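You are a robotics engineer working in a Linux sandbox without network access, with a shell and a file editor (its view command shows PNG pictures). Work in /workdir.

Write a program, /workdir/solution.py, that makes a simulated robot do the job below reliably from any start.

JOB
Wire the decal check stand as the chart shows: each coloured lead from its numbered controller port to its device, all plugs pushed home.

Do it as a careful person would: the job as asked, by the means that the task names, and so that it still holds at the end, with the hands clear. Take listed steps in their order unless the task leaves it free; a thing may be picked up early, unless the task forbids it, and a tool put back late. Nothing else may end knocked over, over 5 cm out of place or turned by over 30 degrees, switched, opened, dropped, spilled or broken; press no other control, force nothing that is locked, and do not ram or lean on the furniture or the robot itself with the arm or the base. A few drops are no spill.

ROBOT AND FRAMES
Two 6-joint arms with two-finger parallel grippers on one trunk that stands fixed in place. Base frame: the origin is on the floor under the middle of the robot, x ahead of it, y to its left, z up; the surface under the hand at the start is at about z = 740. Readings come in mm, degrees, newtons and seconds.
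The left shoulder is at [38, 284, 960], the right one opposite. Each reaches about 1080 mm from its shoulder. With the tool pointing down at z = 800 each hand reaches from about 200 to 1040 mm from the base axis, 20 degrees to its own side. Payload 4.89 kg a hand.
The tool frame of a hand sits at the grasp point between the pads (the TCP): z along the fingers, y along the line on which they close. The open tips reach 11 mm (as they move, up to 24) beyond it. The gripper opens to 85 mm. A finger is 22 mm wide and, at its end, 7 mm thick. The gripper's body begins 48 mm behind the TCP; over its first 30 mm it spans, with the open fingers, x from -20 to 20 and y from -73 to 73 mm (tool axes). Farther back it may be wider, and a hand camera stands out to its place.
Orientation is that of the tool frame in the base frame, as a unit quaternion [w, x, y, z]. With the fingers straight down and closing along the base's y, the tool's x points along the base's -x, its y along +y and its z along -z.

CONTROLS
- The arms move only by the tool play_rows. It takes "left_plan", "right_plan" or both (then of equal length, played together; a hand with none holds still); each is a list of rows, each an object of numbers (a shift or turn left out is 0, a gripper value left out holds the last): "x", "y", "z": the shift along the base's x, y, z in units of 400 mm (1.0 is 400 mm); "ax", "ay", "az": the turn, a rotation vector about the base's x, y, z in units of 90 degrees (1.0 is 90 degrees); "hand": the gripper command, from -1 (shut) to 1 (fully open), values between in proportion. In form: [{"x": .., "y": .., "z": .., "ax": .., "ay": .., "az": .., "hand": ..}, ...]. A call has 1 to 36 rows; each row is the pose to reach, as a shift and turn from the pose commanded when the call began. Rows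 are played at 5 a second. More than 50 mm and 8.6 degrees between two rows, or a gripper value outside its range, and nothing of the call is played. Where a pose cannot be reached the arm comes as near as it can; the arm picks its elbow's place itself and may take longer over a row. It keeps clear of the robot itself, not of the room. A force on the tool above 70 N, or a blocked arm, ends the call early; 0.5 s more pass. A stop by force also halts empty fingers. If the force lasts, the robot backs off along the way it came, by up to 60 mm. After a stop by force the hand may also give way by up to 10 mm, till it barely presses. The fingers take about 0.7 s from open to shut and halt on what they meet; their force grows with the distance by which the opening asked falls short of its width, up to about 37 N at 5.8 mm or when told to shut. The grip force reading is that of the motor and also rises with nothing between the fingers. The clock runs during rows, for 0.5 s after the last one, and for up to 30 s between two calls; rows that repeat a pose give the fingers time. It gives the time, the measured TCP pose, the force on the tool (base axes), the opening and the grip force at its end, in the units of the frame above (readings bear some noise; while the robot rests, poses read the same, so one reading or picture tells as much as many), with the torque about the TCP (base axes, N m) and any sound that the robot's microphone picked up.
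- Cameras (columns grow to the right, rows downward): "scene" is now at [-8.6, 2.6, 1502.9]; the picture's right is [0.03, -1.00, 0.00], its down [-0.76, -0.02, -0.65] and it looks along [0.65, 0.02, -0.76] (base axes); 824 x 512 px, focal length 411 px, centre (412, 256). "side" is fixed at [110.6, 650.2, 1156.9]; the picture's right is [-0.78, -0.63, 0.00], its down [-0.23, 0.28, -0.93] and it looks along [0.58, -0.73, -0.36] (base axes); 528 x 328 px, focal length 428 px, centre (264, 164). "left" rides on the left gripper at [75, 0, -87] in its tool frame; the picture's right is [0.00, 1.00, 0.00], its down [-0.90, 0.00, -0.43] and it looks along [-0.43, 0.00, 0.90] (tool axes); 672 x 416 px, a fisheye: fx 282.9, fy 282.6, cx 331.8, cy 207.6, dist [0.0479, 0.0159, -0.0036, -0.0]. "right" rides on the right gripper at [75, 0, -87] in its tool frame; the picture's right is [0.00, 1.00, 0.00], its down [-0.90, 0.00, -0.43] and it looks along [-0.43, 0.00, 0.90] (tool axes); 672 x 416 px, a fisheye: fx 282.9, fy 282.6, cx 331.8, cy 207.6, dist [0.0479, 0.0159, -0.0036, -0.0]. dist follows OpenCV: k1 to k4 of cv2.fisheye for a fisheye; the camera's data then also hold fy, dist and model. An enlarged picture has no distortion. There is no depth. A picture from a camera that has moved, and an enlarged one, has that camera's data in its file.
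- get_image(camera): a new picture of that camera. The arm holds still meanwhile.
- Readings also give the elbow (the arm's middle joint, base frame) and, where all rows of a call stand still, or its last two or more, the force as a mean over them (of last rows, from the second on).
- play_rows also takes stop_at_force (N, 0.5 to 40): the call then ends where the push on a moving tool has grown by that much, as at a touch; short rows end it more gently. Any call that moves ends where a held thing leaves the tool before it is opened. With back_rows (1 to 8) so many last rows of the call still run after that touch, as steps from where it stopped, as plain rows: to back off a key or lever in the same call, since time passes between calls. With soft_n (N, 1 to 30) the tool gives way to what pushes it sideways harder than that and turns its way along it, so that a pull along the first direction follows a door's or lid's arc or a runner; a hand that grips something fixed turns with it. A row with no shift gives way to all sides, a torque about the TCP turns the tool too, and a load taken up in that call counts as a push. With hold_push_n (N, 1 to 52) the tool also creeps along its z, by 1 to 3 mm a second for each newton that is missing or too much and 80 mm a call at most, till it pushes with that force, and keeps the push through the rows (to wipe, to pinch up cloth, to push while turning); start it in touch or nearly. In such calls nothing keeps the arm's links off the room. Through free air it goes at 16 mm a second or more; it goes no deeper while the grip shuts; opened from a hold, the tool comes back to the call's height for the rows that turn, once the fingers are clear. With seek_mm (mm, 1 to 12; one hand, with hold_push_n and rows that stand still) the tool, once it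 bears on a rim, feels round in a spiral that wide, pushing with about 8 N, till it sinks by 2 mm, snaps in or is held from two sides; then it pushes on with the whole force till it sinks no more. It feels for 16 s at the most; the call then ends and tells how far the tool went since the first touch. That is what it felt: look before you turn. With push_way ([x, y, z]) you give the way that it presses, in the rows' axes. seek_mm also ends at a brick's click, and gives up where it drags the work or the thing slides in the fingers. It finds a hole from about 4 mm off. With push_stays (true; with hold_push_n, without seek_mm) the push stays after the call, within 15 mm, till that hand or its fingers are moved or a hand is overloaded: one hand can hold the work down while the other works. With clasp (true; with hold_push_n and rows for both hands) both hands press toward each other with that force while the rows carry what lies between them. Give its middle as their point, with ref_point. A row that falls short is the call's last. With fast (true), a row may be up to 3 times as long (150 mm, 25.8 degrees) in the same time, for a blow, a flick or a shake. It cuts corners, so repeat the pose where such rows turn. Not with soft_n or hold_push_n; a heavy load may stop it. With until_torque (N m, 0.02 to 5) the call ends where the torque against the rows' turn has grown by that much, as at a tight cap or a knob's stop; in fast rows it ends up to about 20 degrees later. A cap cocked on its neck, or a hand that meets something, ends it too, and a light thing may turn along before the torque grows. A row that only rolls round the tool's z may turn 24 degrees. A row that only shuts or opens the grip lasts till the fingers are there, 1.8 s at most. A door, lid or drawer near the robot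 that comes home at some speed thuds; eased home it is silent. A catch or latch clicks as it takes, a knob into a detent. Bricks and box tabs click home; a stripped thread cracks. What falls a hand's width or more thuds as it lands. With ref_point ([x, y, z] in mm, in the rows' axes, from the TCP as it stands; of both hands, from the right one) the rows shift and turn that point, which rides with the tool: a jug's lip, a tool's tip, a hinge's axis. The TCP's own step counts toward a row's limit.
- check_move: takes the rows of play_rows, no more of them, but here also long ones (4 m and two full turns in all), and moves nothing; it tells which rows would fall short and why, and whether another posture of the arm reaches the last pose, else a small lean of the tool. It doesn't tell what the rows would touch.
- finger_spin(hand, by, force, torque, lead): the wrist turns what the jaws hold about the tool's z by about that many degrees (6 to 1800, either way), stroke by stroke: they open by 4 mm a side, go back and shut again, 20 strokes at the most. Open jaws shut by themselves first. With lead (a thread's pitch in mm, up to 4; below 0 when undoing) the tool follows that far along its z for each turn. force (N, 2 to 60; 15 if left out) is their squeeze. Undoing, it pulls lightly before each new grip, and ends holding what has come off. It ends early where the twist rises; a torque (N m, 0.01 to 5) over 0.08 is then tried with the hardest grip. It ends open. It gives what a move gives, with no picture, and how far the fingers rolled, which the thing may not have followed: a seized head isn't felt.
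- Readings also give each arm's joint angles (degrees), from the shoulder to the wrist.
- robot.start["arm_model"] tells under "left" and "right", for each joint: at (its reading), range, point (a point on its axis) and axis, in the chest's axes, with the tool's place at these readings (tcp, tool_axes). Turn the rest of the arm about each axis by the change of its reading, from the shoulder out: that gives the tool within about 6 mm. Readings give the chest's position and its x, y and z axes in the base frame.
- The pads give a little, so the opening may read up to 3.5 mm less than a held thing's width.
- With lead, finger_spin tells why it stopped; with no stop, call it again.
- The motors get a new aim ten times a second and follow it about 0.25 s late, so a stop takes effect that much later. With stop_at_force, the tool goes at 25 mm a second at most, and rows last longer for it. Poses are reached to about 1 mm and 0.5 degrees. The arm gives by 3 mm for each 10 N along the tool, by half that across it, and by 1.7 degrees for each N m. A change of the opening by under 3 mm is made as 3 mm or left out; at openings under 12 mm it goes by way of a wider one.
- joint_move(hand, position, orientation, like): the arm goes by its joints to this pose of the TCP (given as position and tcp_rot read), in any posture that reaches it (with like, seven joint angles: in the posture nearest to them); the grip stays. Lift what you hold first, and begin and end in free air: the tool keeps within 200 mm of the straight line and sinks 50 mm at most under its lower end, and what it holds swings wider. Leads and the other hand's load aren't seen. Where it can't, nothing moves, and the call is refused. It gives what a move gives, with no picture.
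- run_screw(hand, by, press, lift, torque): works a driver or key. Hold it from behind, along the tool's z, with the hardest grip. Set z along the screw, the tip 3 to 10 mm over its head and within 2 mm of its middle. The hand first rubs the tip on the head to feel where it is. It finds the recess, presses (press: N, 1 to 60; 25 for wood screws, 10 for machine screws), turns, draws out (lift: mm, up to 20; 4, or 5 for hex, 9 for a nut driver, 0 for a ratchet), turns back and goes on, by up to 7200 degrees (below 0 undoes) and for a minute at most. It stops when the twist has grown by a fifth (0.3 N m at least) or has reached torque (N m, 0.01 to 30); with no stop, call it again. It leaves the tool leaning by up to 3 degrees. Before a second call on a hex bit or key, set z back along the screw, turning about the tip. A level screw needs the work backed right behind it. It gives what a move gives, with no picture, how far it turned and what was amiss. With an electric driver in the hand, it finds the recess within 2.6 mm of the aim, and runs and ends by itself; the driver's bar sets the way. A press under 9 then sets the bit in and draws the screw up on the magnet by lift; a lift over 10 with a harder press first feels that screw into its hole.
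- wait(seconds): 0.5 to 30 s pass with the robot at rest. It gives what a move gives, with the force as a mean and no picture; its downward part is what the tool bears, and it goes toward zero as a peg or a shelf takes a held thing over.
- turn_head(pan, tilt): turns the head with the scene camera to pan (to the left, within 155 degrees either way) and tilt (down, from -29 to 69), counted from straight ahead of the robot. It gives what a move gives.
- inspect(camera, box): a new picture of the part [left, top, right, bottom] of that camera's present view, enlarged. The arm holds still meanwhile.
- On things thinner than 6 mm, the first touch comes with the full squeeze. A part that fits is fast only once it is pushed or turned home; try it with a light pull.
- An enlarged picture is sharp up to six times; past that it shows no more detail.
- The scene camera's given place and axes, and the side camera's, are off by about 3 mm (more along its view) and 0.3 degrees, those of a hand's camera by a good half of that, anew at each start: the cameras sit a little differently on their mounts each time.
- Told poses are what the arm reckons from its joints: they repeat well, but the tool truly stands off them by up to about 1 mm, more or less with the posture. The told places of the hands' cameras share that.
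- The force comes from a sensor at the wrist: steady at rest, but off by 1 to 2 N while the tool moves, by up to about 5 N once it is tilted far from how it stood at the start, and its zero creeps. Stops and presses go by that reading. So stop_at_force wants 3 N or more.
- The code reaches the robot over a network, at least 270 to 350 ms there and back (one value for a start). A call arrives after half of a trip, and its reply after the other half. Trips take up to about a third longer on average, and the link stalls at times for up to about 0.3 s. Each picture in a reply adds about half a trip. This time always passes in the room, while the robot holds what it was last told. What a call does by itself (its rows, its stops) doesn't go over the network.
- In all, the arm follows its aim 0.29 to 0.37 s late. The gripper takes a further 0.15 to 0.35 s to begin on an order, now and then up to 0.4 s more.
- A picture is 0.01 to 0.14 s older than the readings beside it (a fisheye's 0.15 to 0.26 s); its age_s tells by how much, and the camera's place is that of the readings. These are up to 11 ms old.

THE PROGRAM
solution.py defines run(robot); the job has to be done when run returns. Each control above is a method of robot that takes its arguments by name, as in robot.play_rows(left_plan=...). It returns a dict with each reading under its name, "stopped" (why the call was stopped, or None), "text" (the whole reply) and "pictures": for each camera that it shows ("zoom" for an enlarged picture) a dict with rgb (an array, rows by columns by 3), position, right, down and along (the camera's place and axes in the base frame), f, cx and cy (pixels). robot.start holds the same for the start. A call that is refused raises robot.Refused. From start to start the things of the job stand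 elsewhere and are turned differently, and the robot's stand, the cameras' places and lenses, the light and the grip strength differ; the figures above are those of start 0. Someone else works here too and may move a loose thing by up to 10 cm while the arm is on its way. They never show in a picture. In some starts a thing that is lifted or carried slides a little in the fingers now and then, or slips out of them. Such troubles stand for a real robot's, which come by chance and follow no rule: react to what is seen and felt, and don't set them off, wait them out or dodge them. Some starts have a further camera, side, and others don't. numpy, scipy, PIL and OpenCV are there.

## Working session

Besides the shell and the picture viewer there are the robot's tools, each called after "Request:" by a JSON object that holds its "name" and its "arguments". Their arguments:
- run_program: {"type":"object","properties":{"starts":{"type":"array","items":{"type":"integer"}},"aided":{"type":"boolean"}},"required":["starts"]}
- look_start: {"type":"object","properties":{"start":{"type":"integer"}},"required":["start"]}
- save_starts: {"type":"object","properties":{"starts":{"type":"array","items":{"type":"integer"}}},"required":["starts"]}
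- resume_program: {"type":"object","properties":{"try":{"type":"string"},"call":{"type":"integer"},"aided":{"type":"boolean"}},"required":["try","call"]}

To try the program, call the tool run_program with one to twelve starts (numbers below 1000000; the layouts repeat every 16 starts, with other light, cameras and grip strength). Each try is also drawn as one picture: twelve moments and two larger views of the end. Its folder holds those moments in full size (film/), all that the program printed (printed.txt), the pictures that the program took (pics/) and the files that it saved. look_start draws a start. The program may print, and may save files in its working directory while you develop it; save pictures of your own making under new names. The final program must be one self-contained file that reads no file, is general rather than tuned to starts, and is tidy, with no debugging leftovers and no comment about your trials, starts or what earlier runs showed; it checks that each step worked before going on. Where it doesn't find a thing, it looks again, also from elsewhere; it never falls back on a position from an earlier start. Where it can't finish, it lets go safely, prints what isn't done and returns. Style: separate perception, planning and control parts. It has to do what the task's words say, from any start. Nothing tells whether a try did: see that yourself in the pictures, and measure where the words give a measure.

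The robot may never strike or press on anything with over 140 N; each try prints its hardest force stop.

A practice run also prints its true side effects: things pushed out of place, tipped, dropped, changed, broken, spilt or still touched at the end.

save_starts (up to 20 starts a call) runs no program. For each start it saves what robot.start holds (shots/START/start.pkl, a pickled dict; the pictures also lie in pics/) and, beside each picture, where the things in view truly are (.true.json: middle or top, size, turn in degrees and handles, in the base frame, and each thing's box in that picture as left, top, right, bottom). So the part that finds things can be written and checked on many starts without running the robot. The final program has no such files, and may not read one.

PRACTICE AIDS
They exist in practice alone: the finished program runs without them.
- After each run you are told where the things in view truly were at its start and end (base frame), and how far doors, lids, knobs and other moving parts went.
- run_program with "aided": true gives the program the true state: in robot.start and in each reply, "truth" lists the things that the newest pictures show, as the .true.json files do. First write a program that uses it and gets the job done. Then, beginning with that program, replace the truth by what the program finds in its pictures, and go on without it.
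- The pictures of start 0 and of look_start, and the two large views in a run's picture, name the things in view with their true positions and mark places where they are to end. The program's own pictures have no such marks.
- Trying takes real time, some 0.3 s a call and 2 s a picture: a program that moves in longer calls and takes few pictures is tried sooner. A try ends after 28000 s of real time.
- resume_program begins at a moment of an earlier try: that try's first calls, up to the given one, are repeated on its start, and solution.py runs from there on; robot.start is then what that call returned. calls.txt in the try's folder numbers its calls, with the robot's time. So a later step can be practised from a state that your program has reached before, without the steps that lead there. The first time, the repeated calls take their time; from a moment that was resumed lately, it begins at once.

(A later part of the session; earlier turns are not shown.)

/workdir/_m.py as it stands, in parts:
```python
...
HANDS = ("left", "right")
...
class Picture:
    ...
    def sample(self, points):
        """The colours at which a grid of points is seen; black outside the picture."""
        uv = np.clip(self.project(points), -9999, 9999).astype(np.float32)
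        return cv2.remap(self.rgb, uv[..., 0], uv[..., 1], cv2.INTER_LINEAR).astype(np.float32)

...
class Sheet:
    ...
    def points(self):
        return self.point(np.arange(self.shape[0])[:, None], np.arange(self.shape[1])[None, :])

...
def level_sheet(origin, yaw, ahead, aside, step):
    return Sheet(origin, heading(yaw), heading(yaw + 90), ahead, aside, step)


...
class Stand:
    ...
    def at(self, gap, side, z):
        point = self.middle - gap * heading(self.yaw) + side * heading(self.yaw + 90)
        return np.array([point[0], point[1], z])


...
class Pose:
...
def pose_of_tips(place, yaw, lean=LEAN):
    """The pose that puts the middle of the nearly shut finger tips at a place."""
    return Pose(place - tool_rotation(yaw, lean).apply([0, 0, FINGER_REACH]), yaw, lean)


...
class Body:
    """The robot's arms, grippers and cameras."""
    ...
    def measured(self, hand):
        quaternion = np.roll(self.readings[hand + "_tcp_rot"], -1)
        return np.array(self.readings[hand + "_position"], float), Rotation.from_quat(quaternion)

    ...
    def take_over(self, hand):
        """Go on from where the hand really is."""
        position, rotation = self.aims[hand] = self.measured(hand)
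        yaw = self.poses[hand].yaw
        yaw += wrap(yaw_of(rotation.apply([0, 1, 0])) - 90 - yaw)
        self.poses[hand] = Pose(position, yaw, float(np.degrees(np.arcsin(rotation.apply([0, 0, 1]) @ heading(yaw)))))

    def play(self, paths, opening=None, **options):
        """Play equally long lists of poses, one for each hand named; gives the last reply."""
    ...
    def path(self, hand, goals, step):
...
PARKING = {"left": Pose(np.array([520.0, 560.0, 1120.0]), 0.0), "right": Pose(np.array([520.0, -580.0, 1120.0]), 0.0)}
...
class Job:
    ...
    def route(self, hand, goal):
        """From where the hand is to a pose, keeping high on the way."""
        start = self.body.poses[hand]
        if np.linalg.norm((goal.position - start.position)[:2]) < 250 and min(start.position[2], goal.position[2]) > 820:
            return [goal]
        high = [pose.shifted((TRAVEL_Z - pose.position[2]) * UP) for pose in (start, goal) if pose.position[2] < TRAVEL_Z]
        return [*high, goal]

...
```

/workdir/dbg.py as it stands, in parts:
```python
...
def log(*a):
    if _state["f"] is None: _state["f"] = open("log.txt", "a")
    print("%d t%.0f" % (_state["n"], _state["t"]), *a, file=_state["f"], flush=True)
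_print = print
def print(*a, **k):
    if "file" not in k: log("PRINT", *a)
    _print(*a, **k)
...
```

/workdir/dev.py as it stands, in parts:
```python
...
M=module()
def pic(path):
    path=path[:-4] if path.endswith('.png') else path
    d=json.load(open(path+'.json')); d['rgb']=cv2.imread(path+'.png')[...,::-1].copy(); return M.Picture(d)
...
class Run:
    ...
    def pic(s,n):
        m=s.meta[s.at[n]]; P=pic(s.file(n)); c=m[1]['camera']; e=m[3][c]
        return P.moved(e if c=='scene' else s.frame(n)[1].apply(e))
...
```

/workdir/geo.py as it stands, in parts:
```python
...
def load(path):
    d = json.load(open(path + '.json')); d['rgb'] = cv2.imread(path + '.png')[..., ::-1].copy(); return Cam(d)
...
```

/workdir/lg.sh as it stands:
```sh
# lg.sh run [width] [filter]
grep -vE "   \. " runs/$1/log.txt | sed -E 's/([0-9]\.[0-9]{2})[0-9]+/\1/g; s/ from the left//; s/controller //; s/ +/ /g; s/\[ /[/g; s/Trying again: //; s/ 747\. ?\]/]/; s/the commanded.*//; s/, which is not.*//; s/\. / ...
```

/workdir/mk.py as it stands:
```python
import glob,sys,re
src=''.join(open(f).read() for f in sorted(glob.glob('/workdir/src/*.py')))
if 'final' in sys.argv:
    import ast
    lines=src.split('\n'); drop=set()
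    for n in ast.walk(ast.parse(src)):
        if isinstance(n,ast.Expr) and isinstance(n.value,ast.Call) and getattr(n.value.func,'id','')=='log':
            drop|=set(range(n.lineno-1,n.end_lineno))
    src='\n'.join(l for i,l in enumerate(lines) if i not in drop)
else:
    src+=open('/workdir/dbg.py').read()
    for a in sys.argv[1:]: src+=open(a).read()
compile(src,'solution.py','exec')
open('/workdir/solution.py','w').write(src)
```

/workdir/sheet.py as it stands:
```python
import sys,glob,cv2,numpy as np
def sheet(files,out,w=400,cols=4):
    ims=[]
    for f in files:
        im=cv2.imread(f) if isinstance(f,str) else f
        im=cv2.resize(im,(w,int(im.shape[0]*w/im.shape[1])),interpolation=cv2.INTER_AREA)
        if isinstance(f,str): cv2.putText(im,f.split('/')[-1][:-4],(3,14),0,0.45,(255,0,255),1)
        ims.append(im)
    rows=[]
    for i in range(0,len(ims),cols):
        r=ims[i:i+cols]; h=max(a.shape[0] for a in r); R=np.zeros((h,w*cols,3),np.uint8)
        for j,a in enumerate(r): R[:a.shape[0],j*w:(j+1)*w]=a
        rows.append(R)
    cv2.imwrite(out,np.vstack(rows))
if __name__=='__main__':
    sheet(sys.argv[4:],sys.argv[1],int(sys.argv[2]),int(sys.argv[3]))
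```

View /workdir/v/a.png

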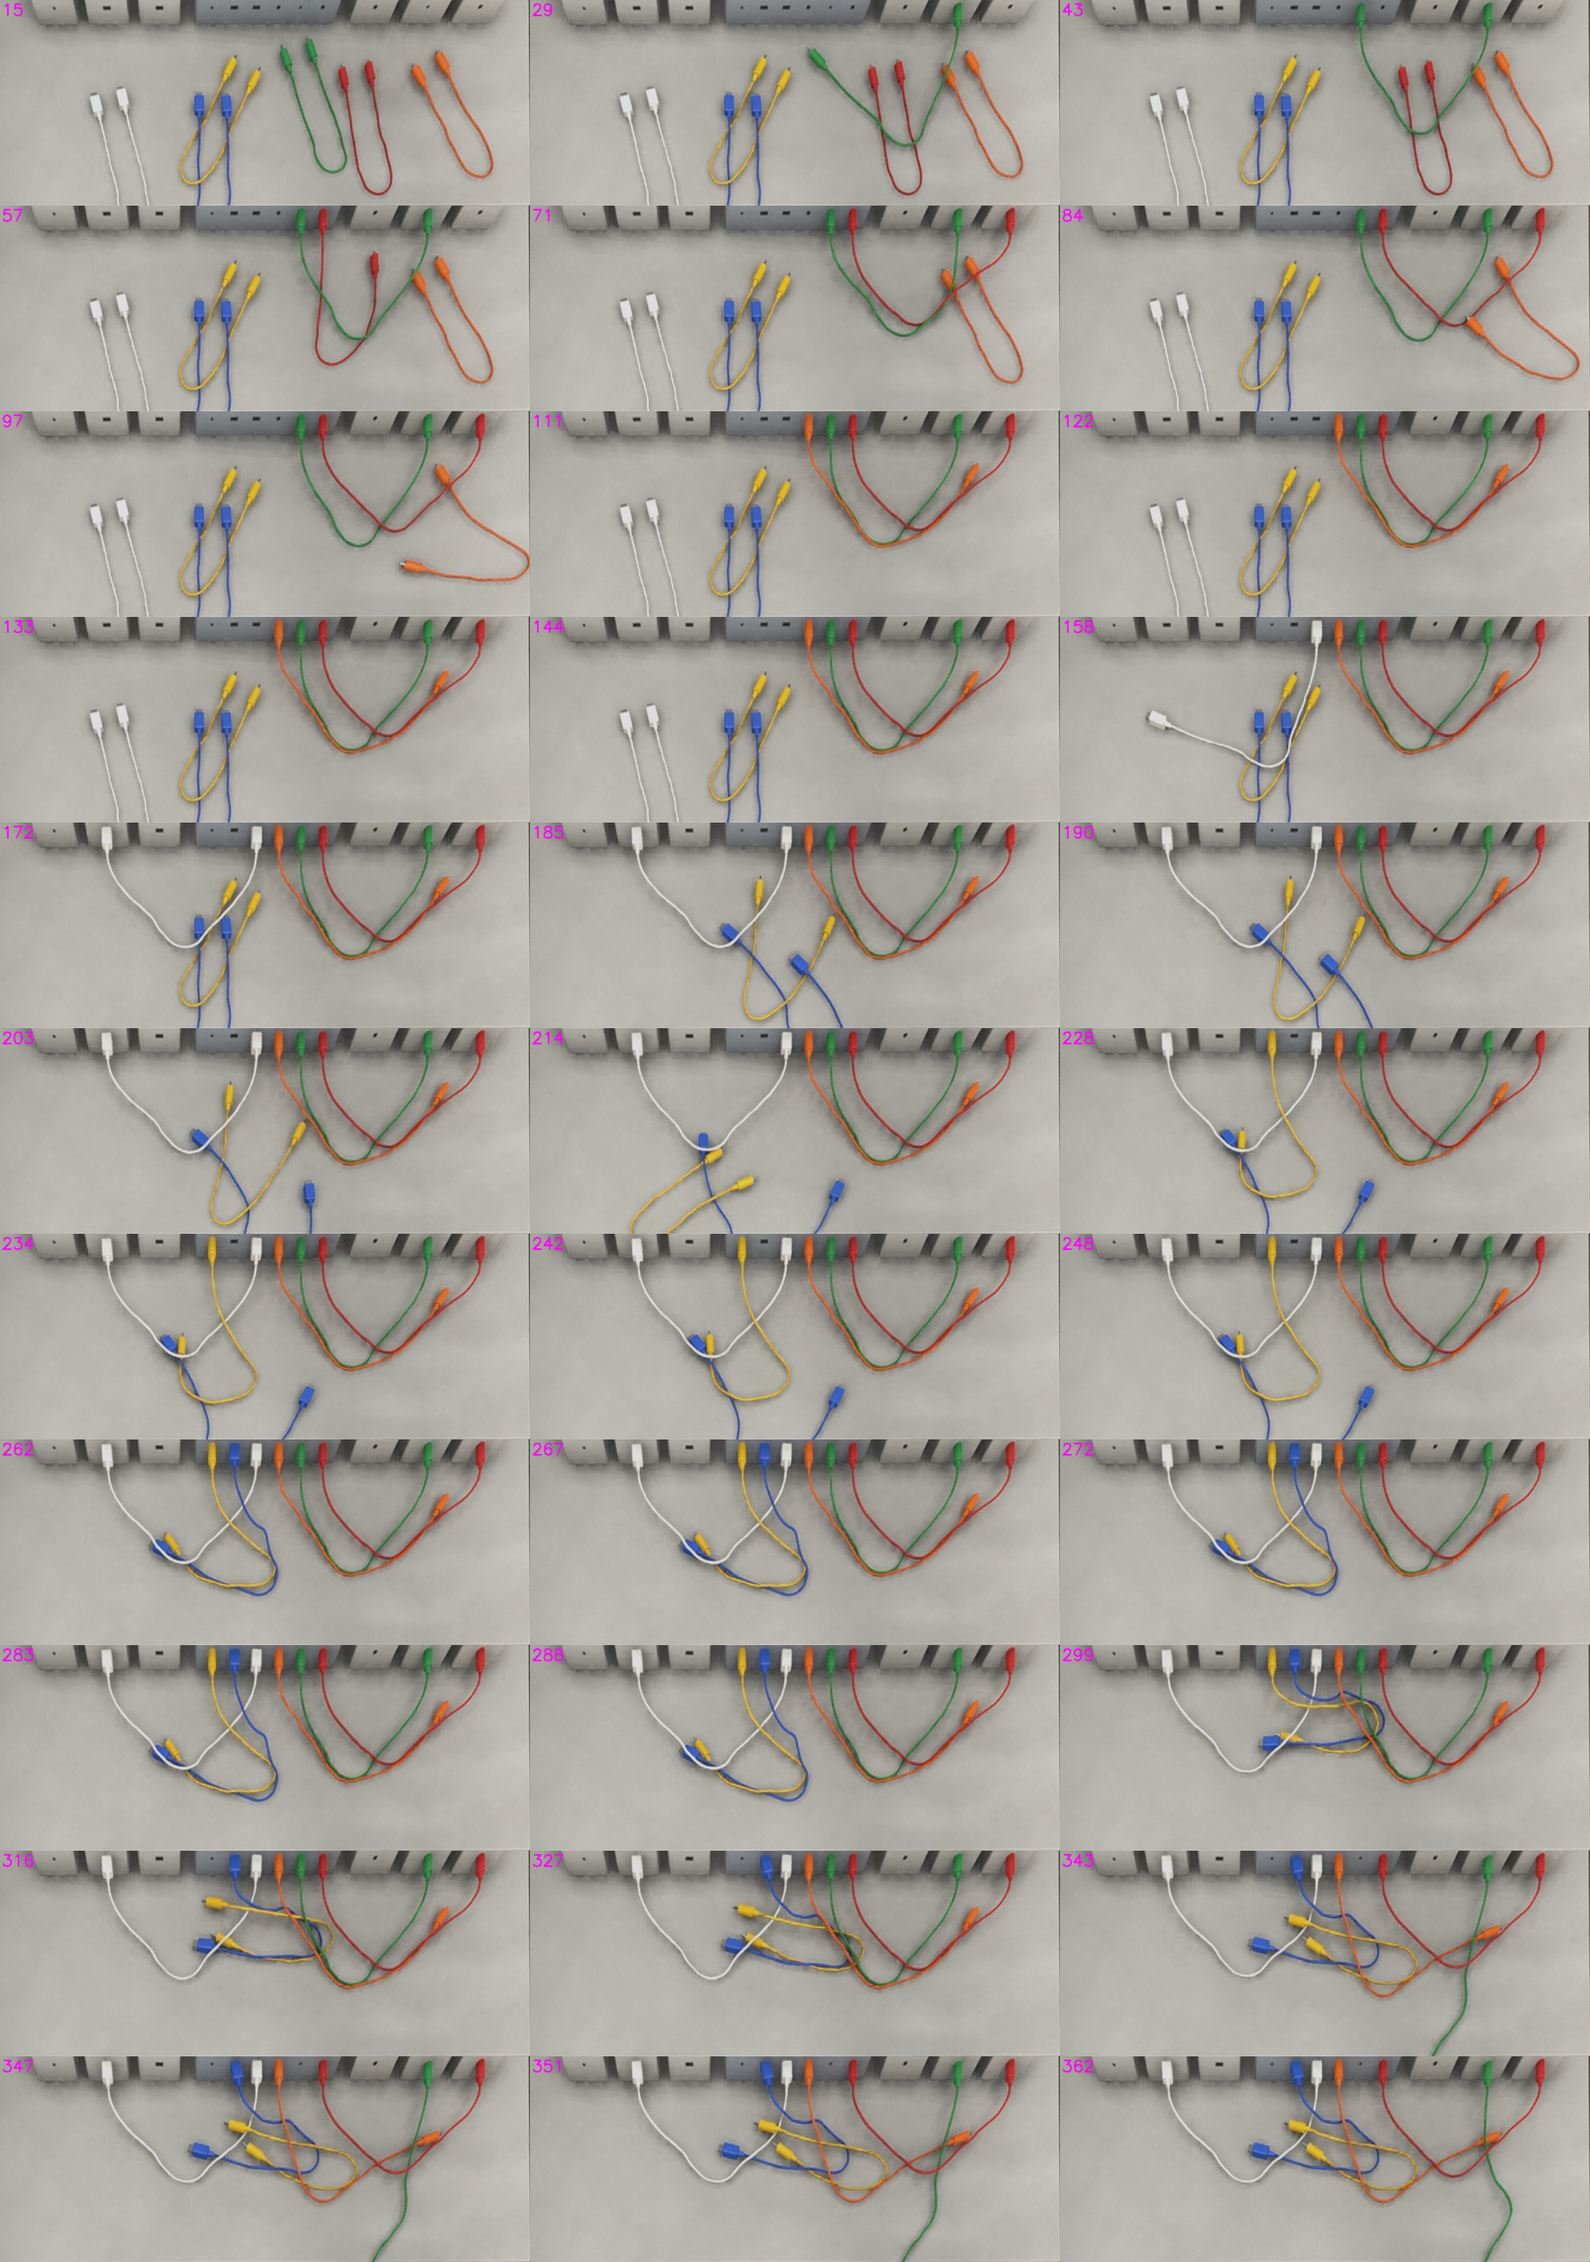

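```bash
cd /workdir && cat > hv.py <<'E'
from dev import *
import sys,re
# head views of a run, rectified, only those that differ:  hv.py run [n ...]
out=[]
for a in sys.argv[1:]:
    d,_,ns=a.partition(':'); r=Run(d); st=r.stand; last=None
    steps={}
    for l in open(r.d+'/log.txt'):
        w=l.split()
        if len(w)>3 and w[2]=='STEP': cur=int(w[0]); steps[cur]=w[3][0]
        elif len(w)>3 and w[2] in('PULL','STAGE','PRINT') and steps: steps[cur]+=' '+w[2].lower()
    ns=[int(n) for n in ns.split(',')] if ns else [m[0] for m in r.meta if m[1]['camera']=='scene' and m[0]>13]
    for n in ns:
        P=r.pic(n); sh=M.level_sheet(st.at(0,0,747),st.yaw,(-360,40),(-490,490),1.0)
        im=P.sample(sh.points())[::-1,::-1,::-1]; im=np.clip(im*170/np.median(im[im>0]),0,255).astype(np.uint8).copy()
        b=cv2.blur(im,(5,5)).astype(int)
        if last is not None and (np.abs(b-last).max(2)>30).sum()<150: continue
        last=b; cv2.putText(im,'%s:%d %s'%(d[9:],n,steps.get(n,'')),(3,385),0,1.2,(255,0,255),2); out.append(im)
sheet(out,'v/a.png',*((490,4) if len(out)>12 else (660,3) if len(out)>4 else (980,2)))
E
python3 hv.py 008_start15 008_start2; for s in 15 2; do bash lg.sh 008_start$s 260 "PULL|PRINT" | sed -E 's/[0-9]+ close [^|]*\|//' | head -14; done
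```

```text
71 t191 STEP orange port 4 [433.9 -397.7] 24 0.64 1.9| PULL [372.8 -422.6] -156 [-72.4 89.4 0 ] 1.7|73 pinch [-1.8 -5.6 22.8] 0 0.1| down [-0.6 0.3 -0.1]| width 3.2| pulled [-27.4 33.1 0.1] 3.2|80 PRINT the right hand fell short of its goal.|
98 t271 STEP white device 2 [454.7 205.6] 57 0.44 -2.7| grasp 32 0.81| PULL [428.2 163.2] -120 [-52 -30 0.] 0.8|102 pinch [3.6 7.2 22.8] 118 4.7| down [0.3 0.2 0.4]| width 2.4| pulled [0 0.3 0.5] 2.4|
125 t349 STEP blue port 2 [453.5 58.8] 24 0.76 2.7| grasp 0 0.0| down [-0.7 -0.2 0.4]| width 18.0| held [-1 0.3 0.1] 0.23 1.0| held [0.2 -0.5 -0 ] 0.23 -1.0| push False -2.4| held [0 0 0.] 0.22 -1.0| push False -1.8|139 PRINT the r
143 t404 STEP blue device 3 [431.7 104.8] 24 0.75 3.1| grasp 114 1.07| PULL [351.4 50.6] -128 [-114.4 151.7 0 ] 4.5|147 pinch [-3.6 -7.1 22.8] 0 0.2| down [-0.3 0.7 -0.2]| width 2.4| pulled [0.3 0.4 0 ] 2.4|
156 t441 STEP yellow device 1 [516.9 -13.6] -30 0.73 1.0| PULL [368.8 76.7] 147 [-41.6 195.6 0 ] 3.5|158 pinch [-0 0 22.8] 0 0.1| down [-0.3 0.2 -0.1]| width 2.8| pulled [0.3 0.8 0 ] 2.4|
167 t475 STEP yellow device 1 [426.1 119.3] -63 0.76 1.8| grasp 42 0.71| PULL [402.7 163.5] 121 [-52.5 29.1 0 ] 0.9|171 pinch [2.2 -3.4 22.8] 2 0.5| down [-0.1 0.5 0.3]| width 2.8| pulled [-0.5 0.8 0.1] 2.8|
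180 t506 STEP yellow port 1 [370.6 60.1] -72 0.74 2.2| grasp 117 1.08| PULL [348.4 117.8] 112 [-70.9 55.4 0 ] 1.2|183 PRINT the left hand fell short of its goal.|
185 t523 STEP yellow device 1 [393.4 104.8] -75 0.75 2.3| grasp 7 0.54| PULL [380.4 153.1] 105 [-15.5 58 0 ] 1.1|189 pinch [0 4.1 22.8] 0 0.0| down [-1.6 2.4 0.4]| width 3.2| pulled [0.2 0.4 0.1] 3.2|
212 t598 STEP yellow port 1 [370.6 59.1] -72 0.77 0.0| grasp 85 1.08| PULL [353.6 110.3] 105 [-63.6 63.6 0 ] 1.3|215 PRINT the left hand fell short of its goal.|
217 t614 STEP yellow port 1 [370.6 59.1] -72 0.77 2.0| grasp 82 1.06| PULL [353.6 110.3] 105 [-63.6 63.6 0 ] 1.3|220 PRINT the left hand fell short of its goal.|
222 t630 STEP orange port 4 [393.5 -376.1] -3 0.67 3.3| grasp 141 1.41| PULL [339.6 -373.2] -179 [-52.5 29.1 0 ] 1.1|226 pinch [-3.9 -2.9 22.8] 0 0.0| down [0.7 -5.5 -4.9]|228 PRINT something lies in the fingers' way.|
232 t651 STEP blue port 2 [424.6 62.6] -18 0.63 4.0| PULL [329 78.9] -174 [-88.1 -108.8 0 ] 1.8|234 pinch [-3.8 -1.7 22.8] 0 0.1| down [0.5 -0.1 -0.6]| width 2.8| pulled [0.1 -0.8 -0.1] 2.4|
243 t684 STEP blue device 3 [319.1 28.9] 27 0.64 2.2| PULL [253.6 -5.4] -152 [77.5 -145.7 0 ] 8.9|245 pinch [-2.5 -3.8 22.8] 67 3.4| down [-0.4 -0.5 -3.7]|247 PRINT something lies in the fingers' way.|
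265 t755 STEP blue port 2 [233 55.6] -167 0.0 2.0|266 PRINT the right hand fell short of its goal.|
71 t205 STEP red port 6 [864.3 -345.] -12 0.84 1.1| grasp 275 2.02| PULL [811.7 -333.] 164 [-143.9 -138.9 0 ] 8.9|75 pinch [-0.2 -0.8 22.8] 0 0.2| down [-0.5 -0.1 0.4]| width 3.2| pulled [-66.5 -63.5 -0.2] 3.2|
114 t334 STEP red device 6 [806.3 -433.5] -33 0.74 1.3| grasp 95 1.15| PULL [763.8 -407.7] 166 [-111.5 -66.9 0 ] 8.2|118 pinch [-0 -0.2 22.8] 79 4.1| down [-6.7 -0.8 -3.7]|120 PRINT something lies in the fingers' way.|
124 t357 STEP red port 6 [794.1 -410.5] -3 0.68 1.4| grasp 124 1.27| PULL [644 -294.4] 167 [6.8 -199.9 0 ] 9.4|128 pinch [-7.5 -1.2 22.8] 0 0.5| down [-0 0 0.7]| width 3.6| pulled [-0.1 0.3 1.3] 3.6|
151 t434 STEP red device 6 [864 -448.6] -6 0.8 0.1| PULL [721.8 -418.1] 160 [-126.9 46.2 0 ] 8.3|153 pinch [-7.6 1.9 22.8] 0 0.1| down [-0.4 -0.4 0.7]| width 3.6| pulled [-0.9 -0.5 0.4] 3.6| check red port 6 0.0 6.0|
194 t568 STEP red port 6 [729.3 -322.3] 42 0.78 1.8| grasp 12 0.71| PULL [651.5 -370.3] -174 [-91.1 125.4 0 ] 1.9|198 pinch [0.2 -1.4 22.8] 0 0.2| down [-0.4 -0.2 -0.1]| width 3.2| pulled [0 0.2 0.5] 3.2|
207 t602 STEP yellow device 1 [781.5 -78.5] 3 0.7 2.0| PULL [612.1 -84.8] -177 [-61.8 190.2 0 ] 4.1|209 pinch [0 0 22.8] 0 0.1| down [0.3 -0 0.3]| width 3.2| pulled [0.3 -0.3 0.5] 3.2|
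218 t637 STEP yellow device 1 [682.5 -7.5] -39 0.5 1.8| grasp 368 2.71| PULL [637.7 29.3] 139 [-67.4 32.9 0 ] 1.0|222 pinch [-1.5 4.4 22.8] 0 0.0| down [-0.1 -0.1 0.5]| width 3.6| pulled [-0.5 -0.6 0.5] 3.6|
247 t723 STEP yellow port 1 [642.6 -38.3] -90 0.76 -1.4| grasp 137 1.19| PULL [641.3 11.6] 93 [-59.5 53.5 0 ] 1.3|250 PRINT the left hand fell short of its goal.|
252 t738 STEP yellow port 1 [642.6 -37.3] -90 0.77 0.1| grasp 138 1.19| PULL [641.3 12.6] 93 [-59.5 53.5 0 ] 1.3|255 PRINT the left hand fell short of its goal.|
257 t753 STEP yellow port 1 [642.6 -37.3] -90 0.76 2.1| grasp 138 1.19| PULL [641.3 12.6] 93 [-59.5 53.5 0 ] 1.3|260 PRINT the left hand fell short of its goal.|
290 t857 STEP yellow port 1 [642.6 -37.3] -90 0.77 4.1| grasp 138 1.19| PULL [641.3 12.6] 93 [-59.5 53.5 0 ] 1.3|293 PRINT the left hand fell short of its goal.|
295 t872 STEP yellow port 1 [642.6 -37.3] -90 0.77 6.1| grasp 136 1.18| PULL [641.3 12.6] 93 [-59.5 53.5 0 ] 1.3|298 PRINT the left hand fell short of its goal.|
300 t886 STEP yellow port 1 [642.6 -37.3] -90 0.77 8.1| grasp 136 1.18| PULL [641.3 12.6] 93 [-59.5 53.5 0 ] 1.3|303 PRINT the left hand fell short of its goal.|
305 t901 STEP yellow port 1 [642.6 -38.3] -90 0.76 10.1| grasp 137 1.19| PULL [641.3 11.6] 93 [-59.5 53.5 0 ] 1.3|308 PRINT the left hand fell short of its goal.|
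```

View /workdir/v/a.png

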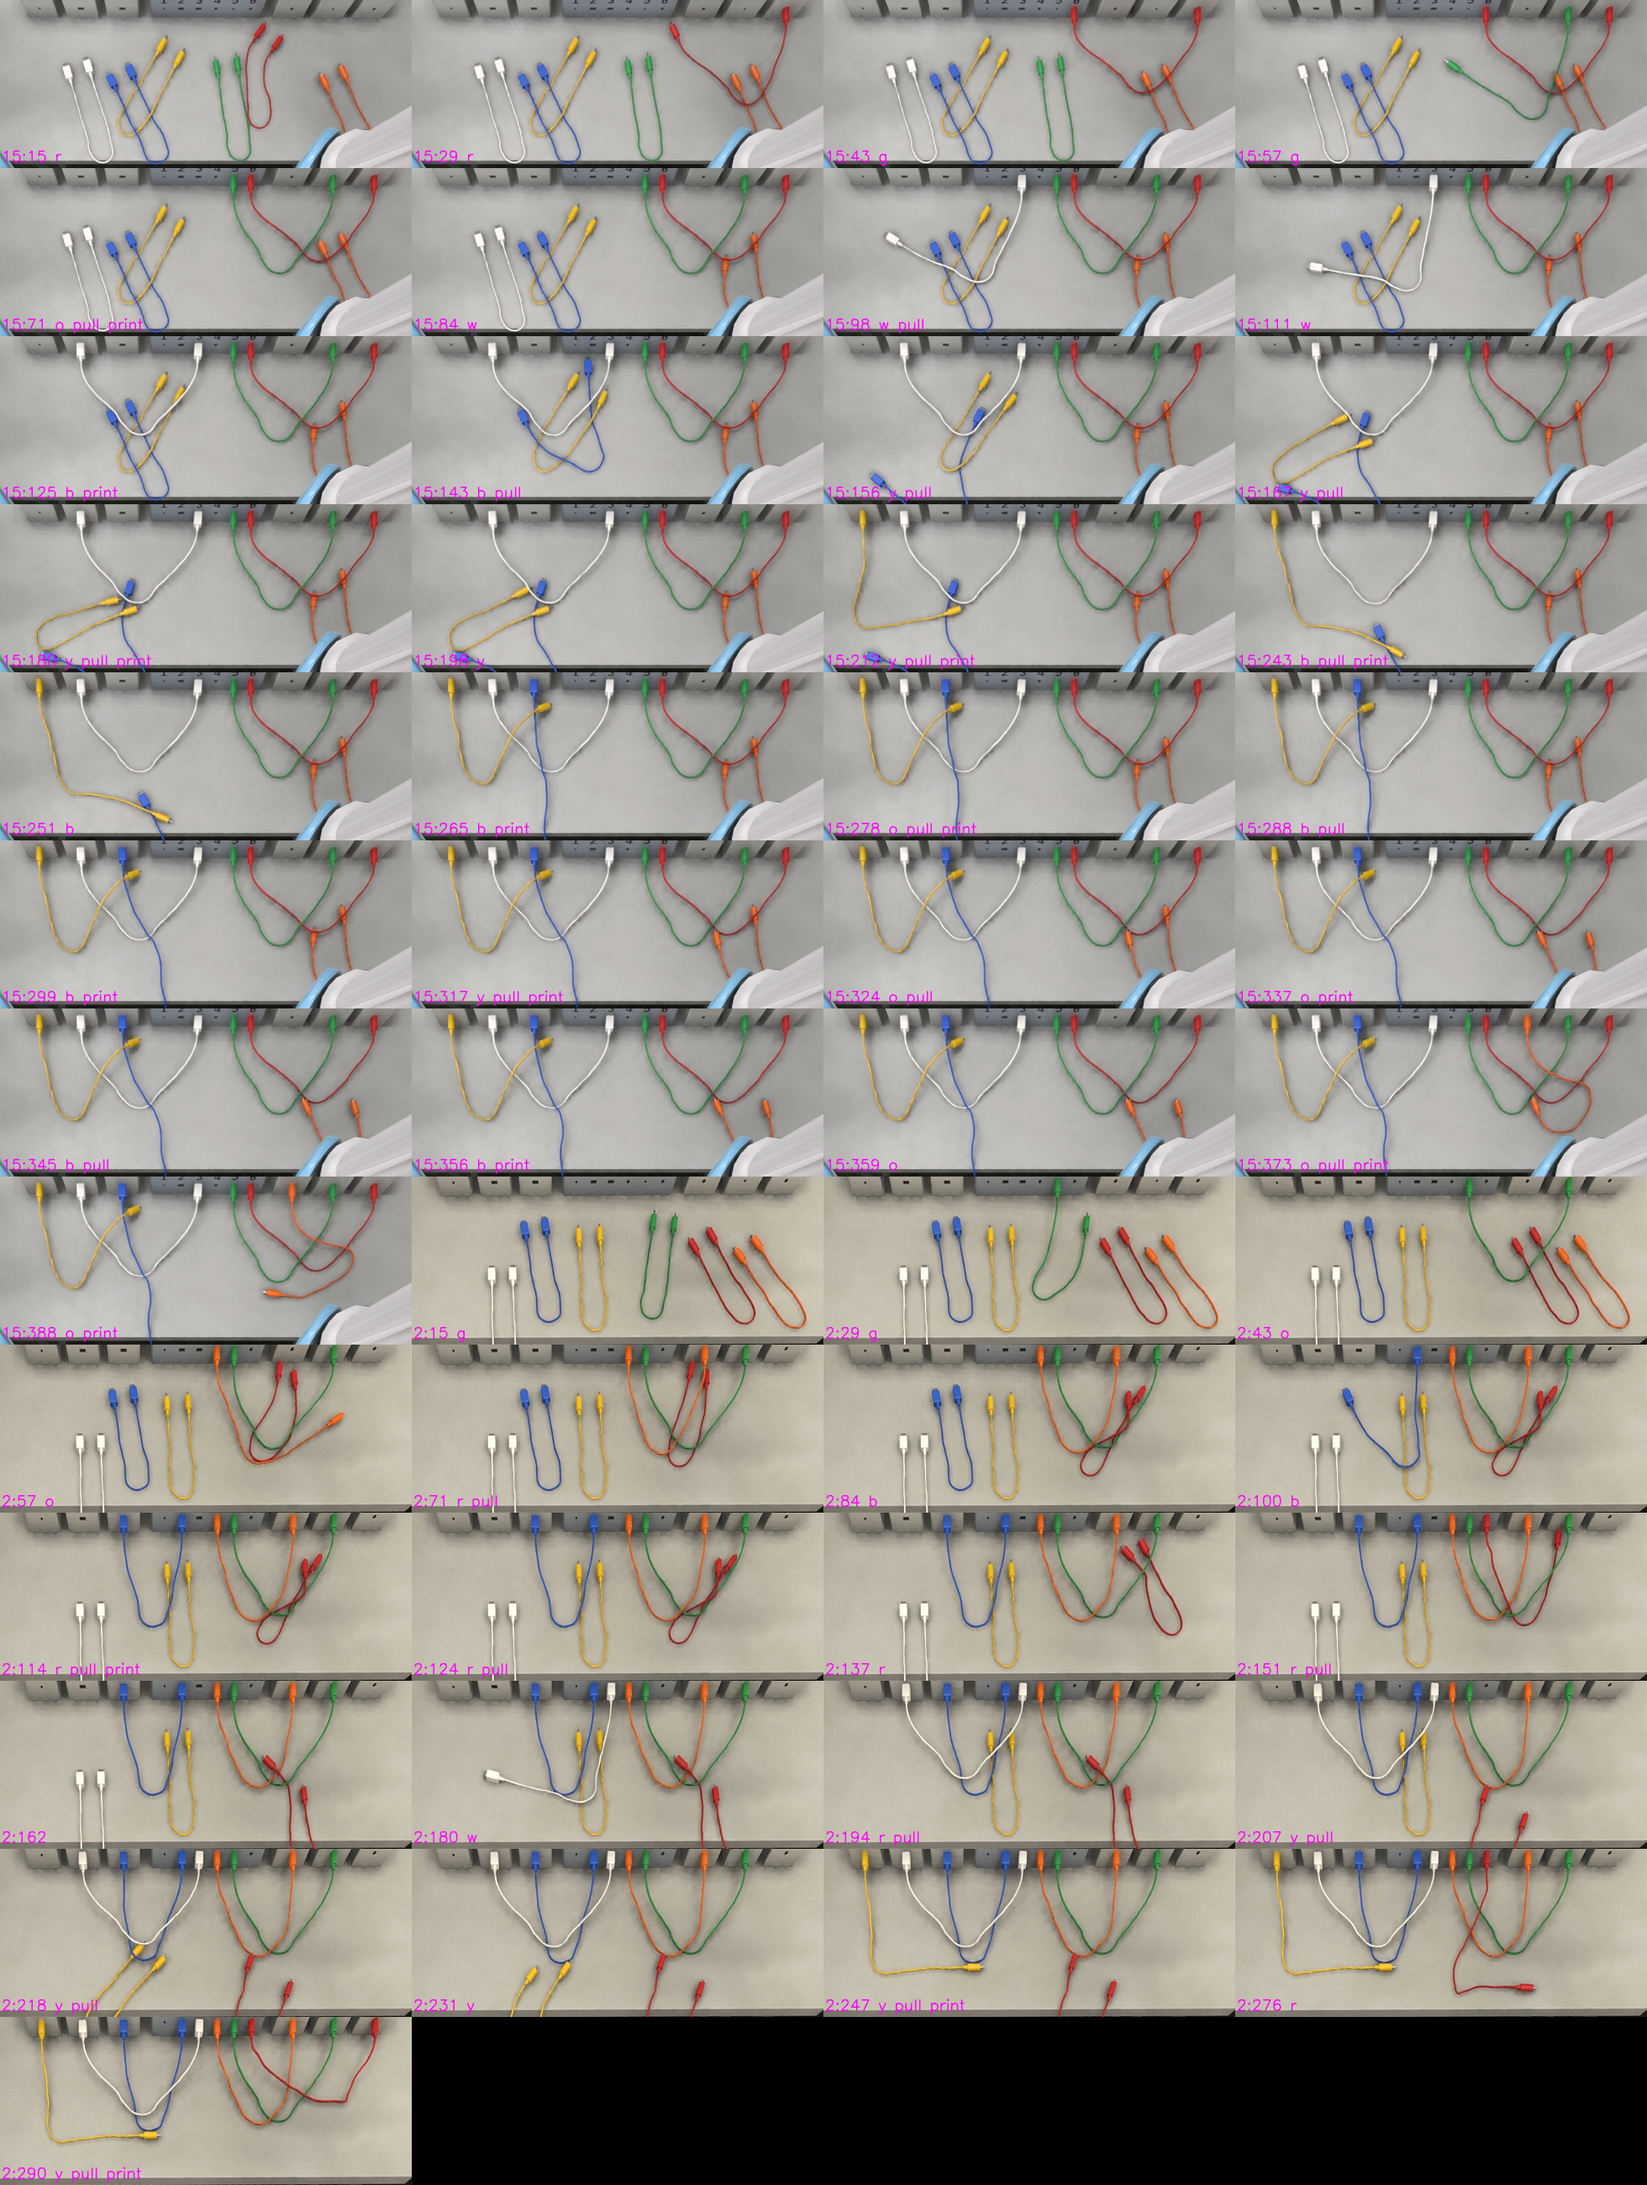

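```bash
cd /workdir && cat > x1.py <<'E'

def mkbody(robot):
    b=Body.__new__(Body); b.robot=robot; b.readings=dict(robot.wait(seconds=0.5))
    b.aims={h:b.measured(h) for h in HANDS}; b.poses={h:Pose(np.zeros(3),0.0) for h in HANDS}
    b.camera_errors={c:np.zeros(3) for c in ("scene",*HANDS)}
    for h in HANDS: b.take_over(h)
    return b
def show(r):
    _print("\n".join(l for l in r["text"].split("\n") if not l.startswith(("chest","head","scene","time")) and "force" not in l[:25] and "torque" not in l[:25] and "width" not in l[:25]))
def run(robot):
    b=mkbody(robot); j=Job.__new__(Job); j.body=b
    show(robot.wait(seconds=0.5))
    g=pose_of_tips(np.array([784,135.6,747+85.]),-36)
    p=b.path("right",j.route("right",g),45); show(b.play({"right":p+p[-1:]}))
    _print(g)
    b.take_over("right"); p=b.path("right",[g],45); show(b.play({"right":p+p[-1:]}))
    b.take_over("right"); p=b.path("right",j.route("right",PARKING["right"]),45); show(b.play({"right":p+p[-1:]}))
E
python3 mk.py x1.py; python3 -c "
import pickle;s=pickle.load(open('shots/0/start.pkl','rb'));print(s['arm_model']['right'])"
```

```text
{'at': [8.46, -0.4, 0.0, 101.41, 101.06, 89.99, 8.47], 'range': [[-170.0, 170.0], [-95.0, 112.0], [0.0, 0.0], [2.0, 164.0], [-66.0, 273.0], [-170.0, 170.0], [-175.0, 175.0]], 'point': [[60.0, -420.0, 0.0], [39.7, -283.5, 0.0], [39.7, -283.5, 0.0], [56.1, -413.5, 425.0], [436.7, -356.9, 350.1], [418.0, -231.3, 350.1], [517.0, -216.5, 250.2]], 'axis': [[0.0, 0.0, 1.0], [-0.1472, 0.9891, 0.0], [0.0, 0.0, 0.0], [-0.1472, 0.9891, 0.0], [0.1472, -0.9891, 0.0], [-0.9891, -0.1472, -0.0009], [0.0008, 0.0003, -1.0]], 'slides': [False, False, False, False, False, False, False], 'tcp': [517.1, -216.5, 108.2], 'tool_axes': [[-1.0, 0.0002, -0.0008], [0.0002, 1.0, 0.0003],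 [0.0008, 0.0003, -1.0]]}
```

Request:
{"name": "resume_program", "arguments": {"try": "008_start5", "call": 15}}

```text
start 5: the program ran to its end; ended at 32 s after 5 calls; force stops 0; side effects: none; picture: runs/009_start5/film.png
truly, at the start (base frame, mm): yellow lead middle [635.0, -47.0, 744.0]; yellow plug middle [747.0, 8.0, 747.0], turned -83.0 degrees; yellow plug middle [775.0, -37.0, 747.0], turned -76.0 degrees; white lead middle [573.0, 148.0, 742.0]; white plug middle [699.0, 184.0, 747.0], turned -85.0 degrees; white plug middle [704.0, 134.0, 747.0], turned -85.0 degrees; blue lead middle [688.0, 221.0, 746.0]; blue plug middle [811.0, 176.0, 747.0], turned -127.0 degrees; blue plug middle [781.0, 136.0, 747.0], turned -127.0 degrees; orange lead middle [709.0, -371.0, 743.0]; orange plug middle [836.0, -403.0, 747.0], turned -115.0 degrees; orange plug middle [815.0, -448.0, 747.0], turned -115.0 degrees; green lead middle [653.0, -97.0, 744.0]; green plug middle [785.0, -128.0, 747.0], turned -115.0 degrees; green plug middle [759.0, -172.0, 747.0], turned -106.0 degrees; red lead middle [636.0, -268.0, 743.0]
truly, at the end (base frame, mm): yellow lead middle [635.0, -47.0, 744.0]; yellow plug middle [747.0, 8.0, 747.0], turned -83.0 degrees; yellow plug middle [775.0, -37.0, 747.0], turned -76.0 degrees; white lead middle [573.0, 148.0, 742.0]; white plug middle [699.0, 184.0, 747.0], turned -85.0 degrees; white plug middle [704.0, 134.0, 747.0], turned -85.0 degrees; blue lead middle [688.0, 221.0, 746.0]; blue plug middle [811.0, 176.0, 747.0], turned -127.0 degrees; blue plug middle [781.0, 136.0, 747.0], turned -127.0 degrees; orange lead middle [709.0, -371.0, 743.0]; orange plug middle [836.0, -403.0, 747.0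], turned -115.0 degrees; orange plug middle [815.0, -448.0, 747.0], turned -115.0 degrees; green lead middle [653.0, -97.0, 744.0]; green plug middle [785.0, -128.0, 747.0], turned -115.0 degrees; green plug middle [759.0, -172.0, 747.0], turned -106.0 degrees; red lead middle [636.0, -268.0, 743.0]
left_position: [520.3, 560.3, 1119.8]
left_tcp_rot: [0.025, -0.002, 1.0, 0.0]
left_joint angles: [-34.0, -5.6, 0.0, 99.3, 96.2, 88.4, -33.7]
left_elbow: [30.0, 391.0, 1382.9]
right_position: [519.7, -579.8, 1119.9]
right_tcp_rot: [0.028, -0.002, 1.0, 0.001]
right_joint angles: [-36.2, -4.9, 0.0, 98.7, 96.4, 88.0, -36.3]
right_elbow: [35.1, -393.0, 1382.9]
left_position: [520.1, 560.4, 1119.8]
left_tcp_rot: [0.025, -0.002, 1.0, 0.0]
left_joint angles: [-34.0, -5.6, 0.0, 99.3, 96.2, 88.4, -33.7]
left_elbow: [30.0, 391.0, 1382.9]
right_position: [777.6, 124.8, 941.9]
right_tcp_rot: [0.027, 0.305, 0.952, -0.006]
right_joint angles: [29.4, 72.2, 0.0, 4.5, 78.2, 92.8, 65.0]
right_elbow: [409.0, -214.9, 1089.9]
right hand out of reach, approached as far as the arm can: row 18 (row 18: joint 3 at its end (1 is at the shoulder); short by 13.0 mm and 1.0 degrees)
right joints allow a turn about the tool's z of: [110.0, -240.0]
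Pose(position=array([783. , 136.3, 856. ]), yaw=-36, lean=3.0)
left_position: [520.0, 560.2, 1120.0]
left_tcp_rot: [0.025, -0.002, 1.0, 0.0]
left_joint angles: [-34.0, -5.6, 0.0, 99.3, 96.2, 88.4, -33.7]
left_elbow: [29.0, 391.0, 1383.0]
right_position: [783.1, 135.8, 856.0]
right_tcp_rot: [0.023, 0.31, 0.951, -0.007]
right_joint angles: [29.8, 73.4, 0.0, 14.5, 89.0, 92.5, 65.8]
right_elbow: [410.1, -211.9, 1082.0]
right joints allow a turn about the tool's z of: [110.0, -240.0]
left_position: [520.1, 560.3, 1119.9]
left_tcp_rot: [0.025, -0.002, 1.0, 0.0]
left_joint angles: [-34.0, -5.6, 0.0, 99.3, 96.2, 88.4, -33.7]
left_elbow: [29.0, 391.0, 1383.0]
right_position: [782.0, 135.6, 898.4]
right_tcp_rot: [0.023, 0.31, 0.951, -0.007]
right_joint angles: [29.8, 76.7, 0.0, 1.5, 79.4, 92.5, 65.8]
right_elbow: [414.9, -208.9, 1057.8]
right hand out of reach, approached as far as the arm can: row 2 (row 2: joint 3 at its end (1 is at the shoulder); short by 41.0 mm and 0.0 degrees)
right joints allow a turn about the tool's z of: [110.0, -240.0]
```

```bash
cd /workdir && awk '$1>=132 && $1<=141' runs/008_start15/log.txt | cut -c1-300; cat > x1.py <<'E'

def mkbody(robot):
    b=Body.__new__(Body); b.robot=robot; b.readings=dict(robot.wait(seconds=0.5))
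    b.aims={h:b.measured(h) for h in HANDS}; b.poses={h:Pose(np.zeros(3),0.0) for h in HANDS}
    b.camera_errors={c:np.zeros(3) for c in ("scene",*HANDS)}
    for h in HANDS: b.take_over(h)
    return b
def run(robot):
    import re
    b=mkbody(robot)
    def rows(hand,poses):
        position, rotation = b.aims[hand]
        return [dict(zip(("x","y","z","ax","ay","az"),map(float,np.r_[(p.position-position)/400,(p.rotation*rotation.inv()).as_rotvec(degrees=True)/90]))) for p in poses]
    for hand,y,z,yaw in (("right",-420,765,0),("right",-420,765,60),("right",-420,765,-60),("right",-420,856,0),("right",-420,940,0),("right",-250,765,0),("right",-250,856,0),("right",-100,765,0),("right",0,765,0),("right",100,765,0),("right",-550,765,0)):
        xs=np.arange(500,199,-20)
        r=robot.check_move(**{hand+"_plan":rows(hand,[Pose(np.array([x,y,z],float),yaw) for x in xs])})
        t=[l for l in r["text"].split("\n") if "row" in l]
        m=re.search(r"row (\d+)",t[0]) if t else None
        _print(hand,y,z,yaw,xs[int(m.group(1))-1] if m else None,(t or [""])[0][:170])
E
python3 mk.py x1.py
```

```text
132 t376 held [-1.   0.3  0.1] 0.23 1.0
133 t378   . 2 ([554.6, -60.1, 788.0], [0.1, -0.3, -0.2], 18.0)
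134 t387   . 10 ([566.5, -59.6, 791.4], [-1.3, 0.0, -0.4], 18.0) the right tool went since the first touch: [6.2, 0.2, 2.9] stopped in row 10 (right hand): it sank and bears again, or is held from two sides; the commanded pose is now the measured one
135 t387 held [ 0.2 -0.5 -0. ] 0.23 -1.0
135 t387 push False -2.4
136 t391   . 10 ([567.5, -59.4, 791.6], [-27.5, -3.8, 8.1], 18.0)
137 t391 held [0. 0. 0.] 0.22 -1.0
137 t391 push False -1.8
138 t394   . 6 ([558.1, -60.1, 787.6], [0.6, -0.2, -0.7], 18.0)
139 t396   . 4 ([543.8, -60.1, 787.7], [0.6, -0.4, 0.0], 18.0)
139 t396 PRINT Trying again: the right hand fell short of its goal.
140 t398   . 4 ([543.7, -60.1, 787.7], [0.3, -0.2, 0.2], 28.1)
141 t400   . 5 ([539.1, -60.0, 833.3], [0.7, -0.1, -0.4], 28.1)
```

Request:
{"name": "resume_program", "arguments": {"try": "008_start15", "call": 15}}

```text
start 15: the program ran to its end; ended at 27 s after 12 calls; force stops 0; side effects: none; picture: runs/010_start15/film.png
truly, at the start (base frame, mm): yellow lead middle [388.0, 28.0, 743.0]; yellow plug middle [516.0, -16.0, 747.0], turned -120.0 degrees; yellow plug middle [486.0, -58.0, 747.0], turned -118.0 degrees; white lead middle [333.0, 145.0, 743.0]; white plug middle [449.0, 206.0, 747.0], turned -73.0 degrees; white plug middle [463.0, 158.0, 747.0], turned -73.0 degrees; blue lead middle [325.0, 24.0, 744.0]; blue plug middle [430.0, 102.0, 747.0], turned -65.0 degrees; blue plug middle [452.0, 57.0, 747.0], turned -65.0 degrees; orange lead middle [324.0, -480.0, 743.0]; orange plug middle [430.0, -402.0, 747.0], turned -65.0 degrees; orange plug middle [451.0, -448.0, 747.0], turned -65.0 degrees; green lead middle [339.0, -192.0, 743.0]; green plug middle [465.0, -146.0, 747.0], turned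 -81.0 degrees; green plug middle [473.0, -195.0, 747.0], turned -81.0 degrees; red lead middle [416.0, -244.0, 743.0]
truly, at the end (base frame, mm): yellow lead middle [388.0, 28.0, 743.0]; yellow plug middle [516.0, -16.0, 747.0], turned -120.0 degrees; yellow plug middle [486.0, -58.0, 747.0], turned -118.0 degrees; white lead middle [333.0, 145.0, 743.0]; white plug middle [449.0, 206.0, 747.0], turned -73.0 degrees; white plug middle [463.0, 158.0, 747.0], turned -73.0 degrees; blue lead middle [325.0, 24.0, 744.0]; blue plug middle [430.0, 102.0, 747.0], turned -65.0 degrees; blue plug middle [452.0, 57.0, 747.0], turned -65.0 degrees; orange lead middle [324.0, -480.0, 743.0]; orange plug middle [430.0, -402.0, 747.0], turned -65.0 degrees; orange plug middle [451.0, -448.0, 747.0], turned -65.0 degrees; green lead middle [339.0, -192.0, 743.0]; green plug middle [465.0, -146.0, 747.0], turned -81.0 degrees; green plug middle [473.0, -195.0, 747.0], turned -81.0 degrees; red lead middle [416.0, -244.0, 743.0]
right -420 765 0 340 right hand would fall short: row 9, 10, 11, 12, 13, 14, 15, 16 (row 9: the arm would meet the robot's body; short by 9.0 mm and 0.0 degrees; no clear posture reaches the 
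right -420 765 60 320 right hand would fall short: row 10, 11, 12, 13, 14, 15, 16 (row 10: the arm would meet the robot's body; short by 20.0 mm and 0.0 degrees; no clear posture reaches the l
right -420 765 -60 320 right hand would fall short: row 10, 11, 12, 13, 14, 15, 16 (row 10: the arm would meet the robot's body; short by 23.0 mm and 0.0 degrees; no clear posture reaches the l
right -420 856 0 280 right hand would fall short: row 12, 13, 14, 15, 16 (row 12: the arm would meet the robot's body; short by 15.0 mm and 0.0 degrees; no clear posture reaches the last pose
right -420 940 0 240 right hand would fall short: row 14, 15, 16 (row 14: the arm would meet the robot's body; short by 19.0 mm and 0.0 degrees; no clear posture reaches the last pose from he
right -250 765 0 280 right hand would fall short: row 12, 13, 14, 15, 16 (row 12: the arm would meet the robot's body; short by 11.0 mm and 0.0 degrees; another posture of the arm reaches the
right -250 856 0 200 right hand would fall short: row 16 (row 16: the arm would meet the robot's body; short by 19.0 mm and 0.0 degrees; no clear posture reaches the last pose from here; it d
right -100 765 0 None every row is in reach
right 0 765 0 None every row is in reach
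right 100 765 0 None every row is in reach
right -550 765 0 300 right hand would fall short: row 11, 12, 13, 14, 15, 16 (row 11: the arm would meet the robot's body; short by 15.0 mm and 0.0 degrees; no clear posture reaches the last
```

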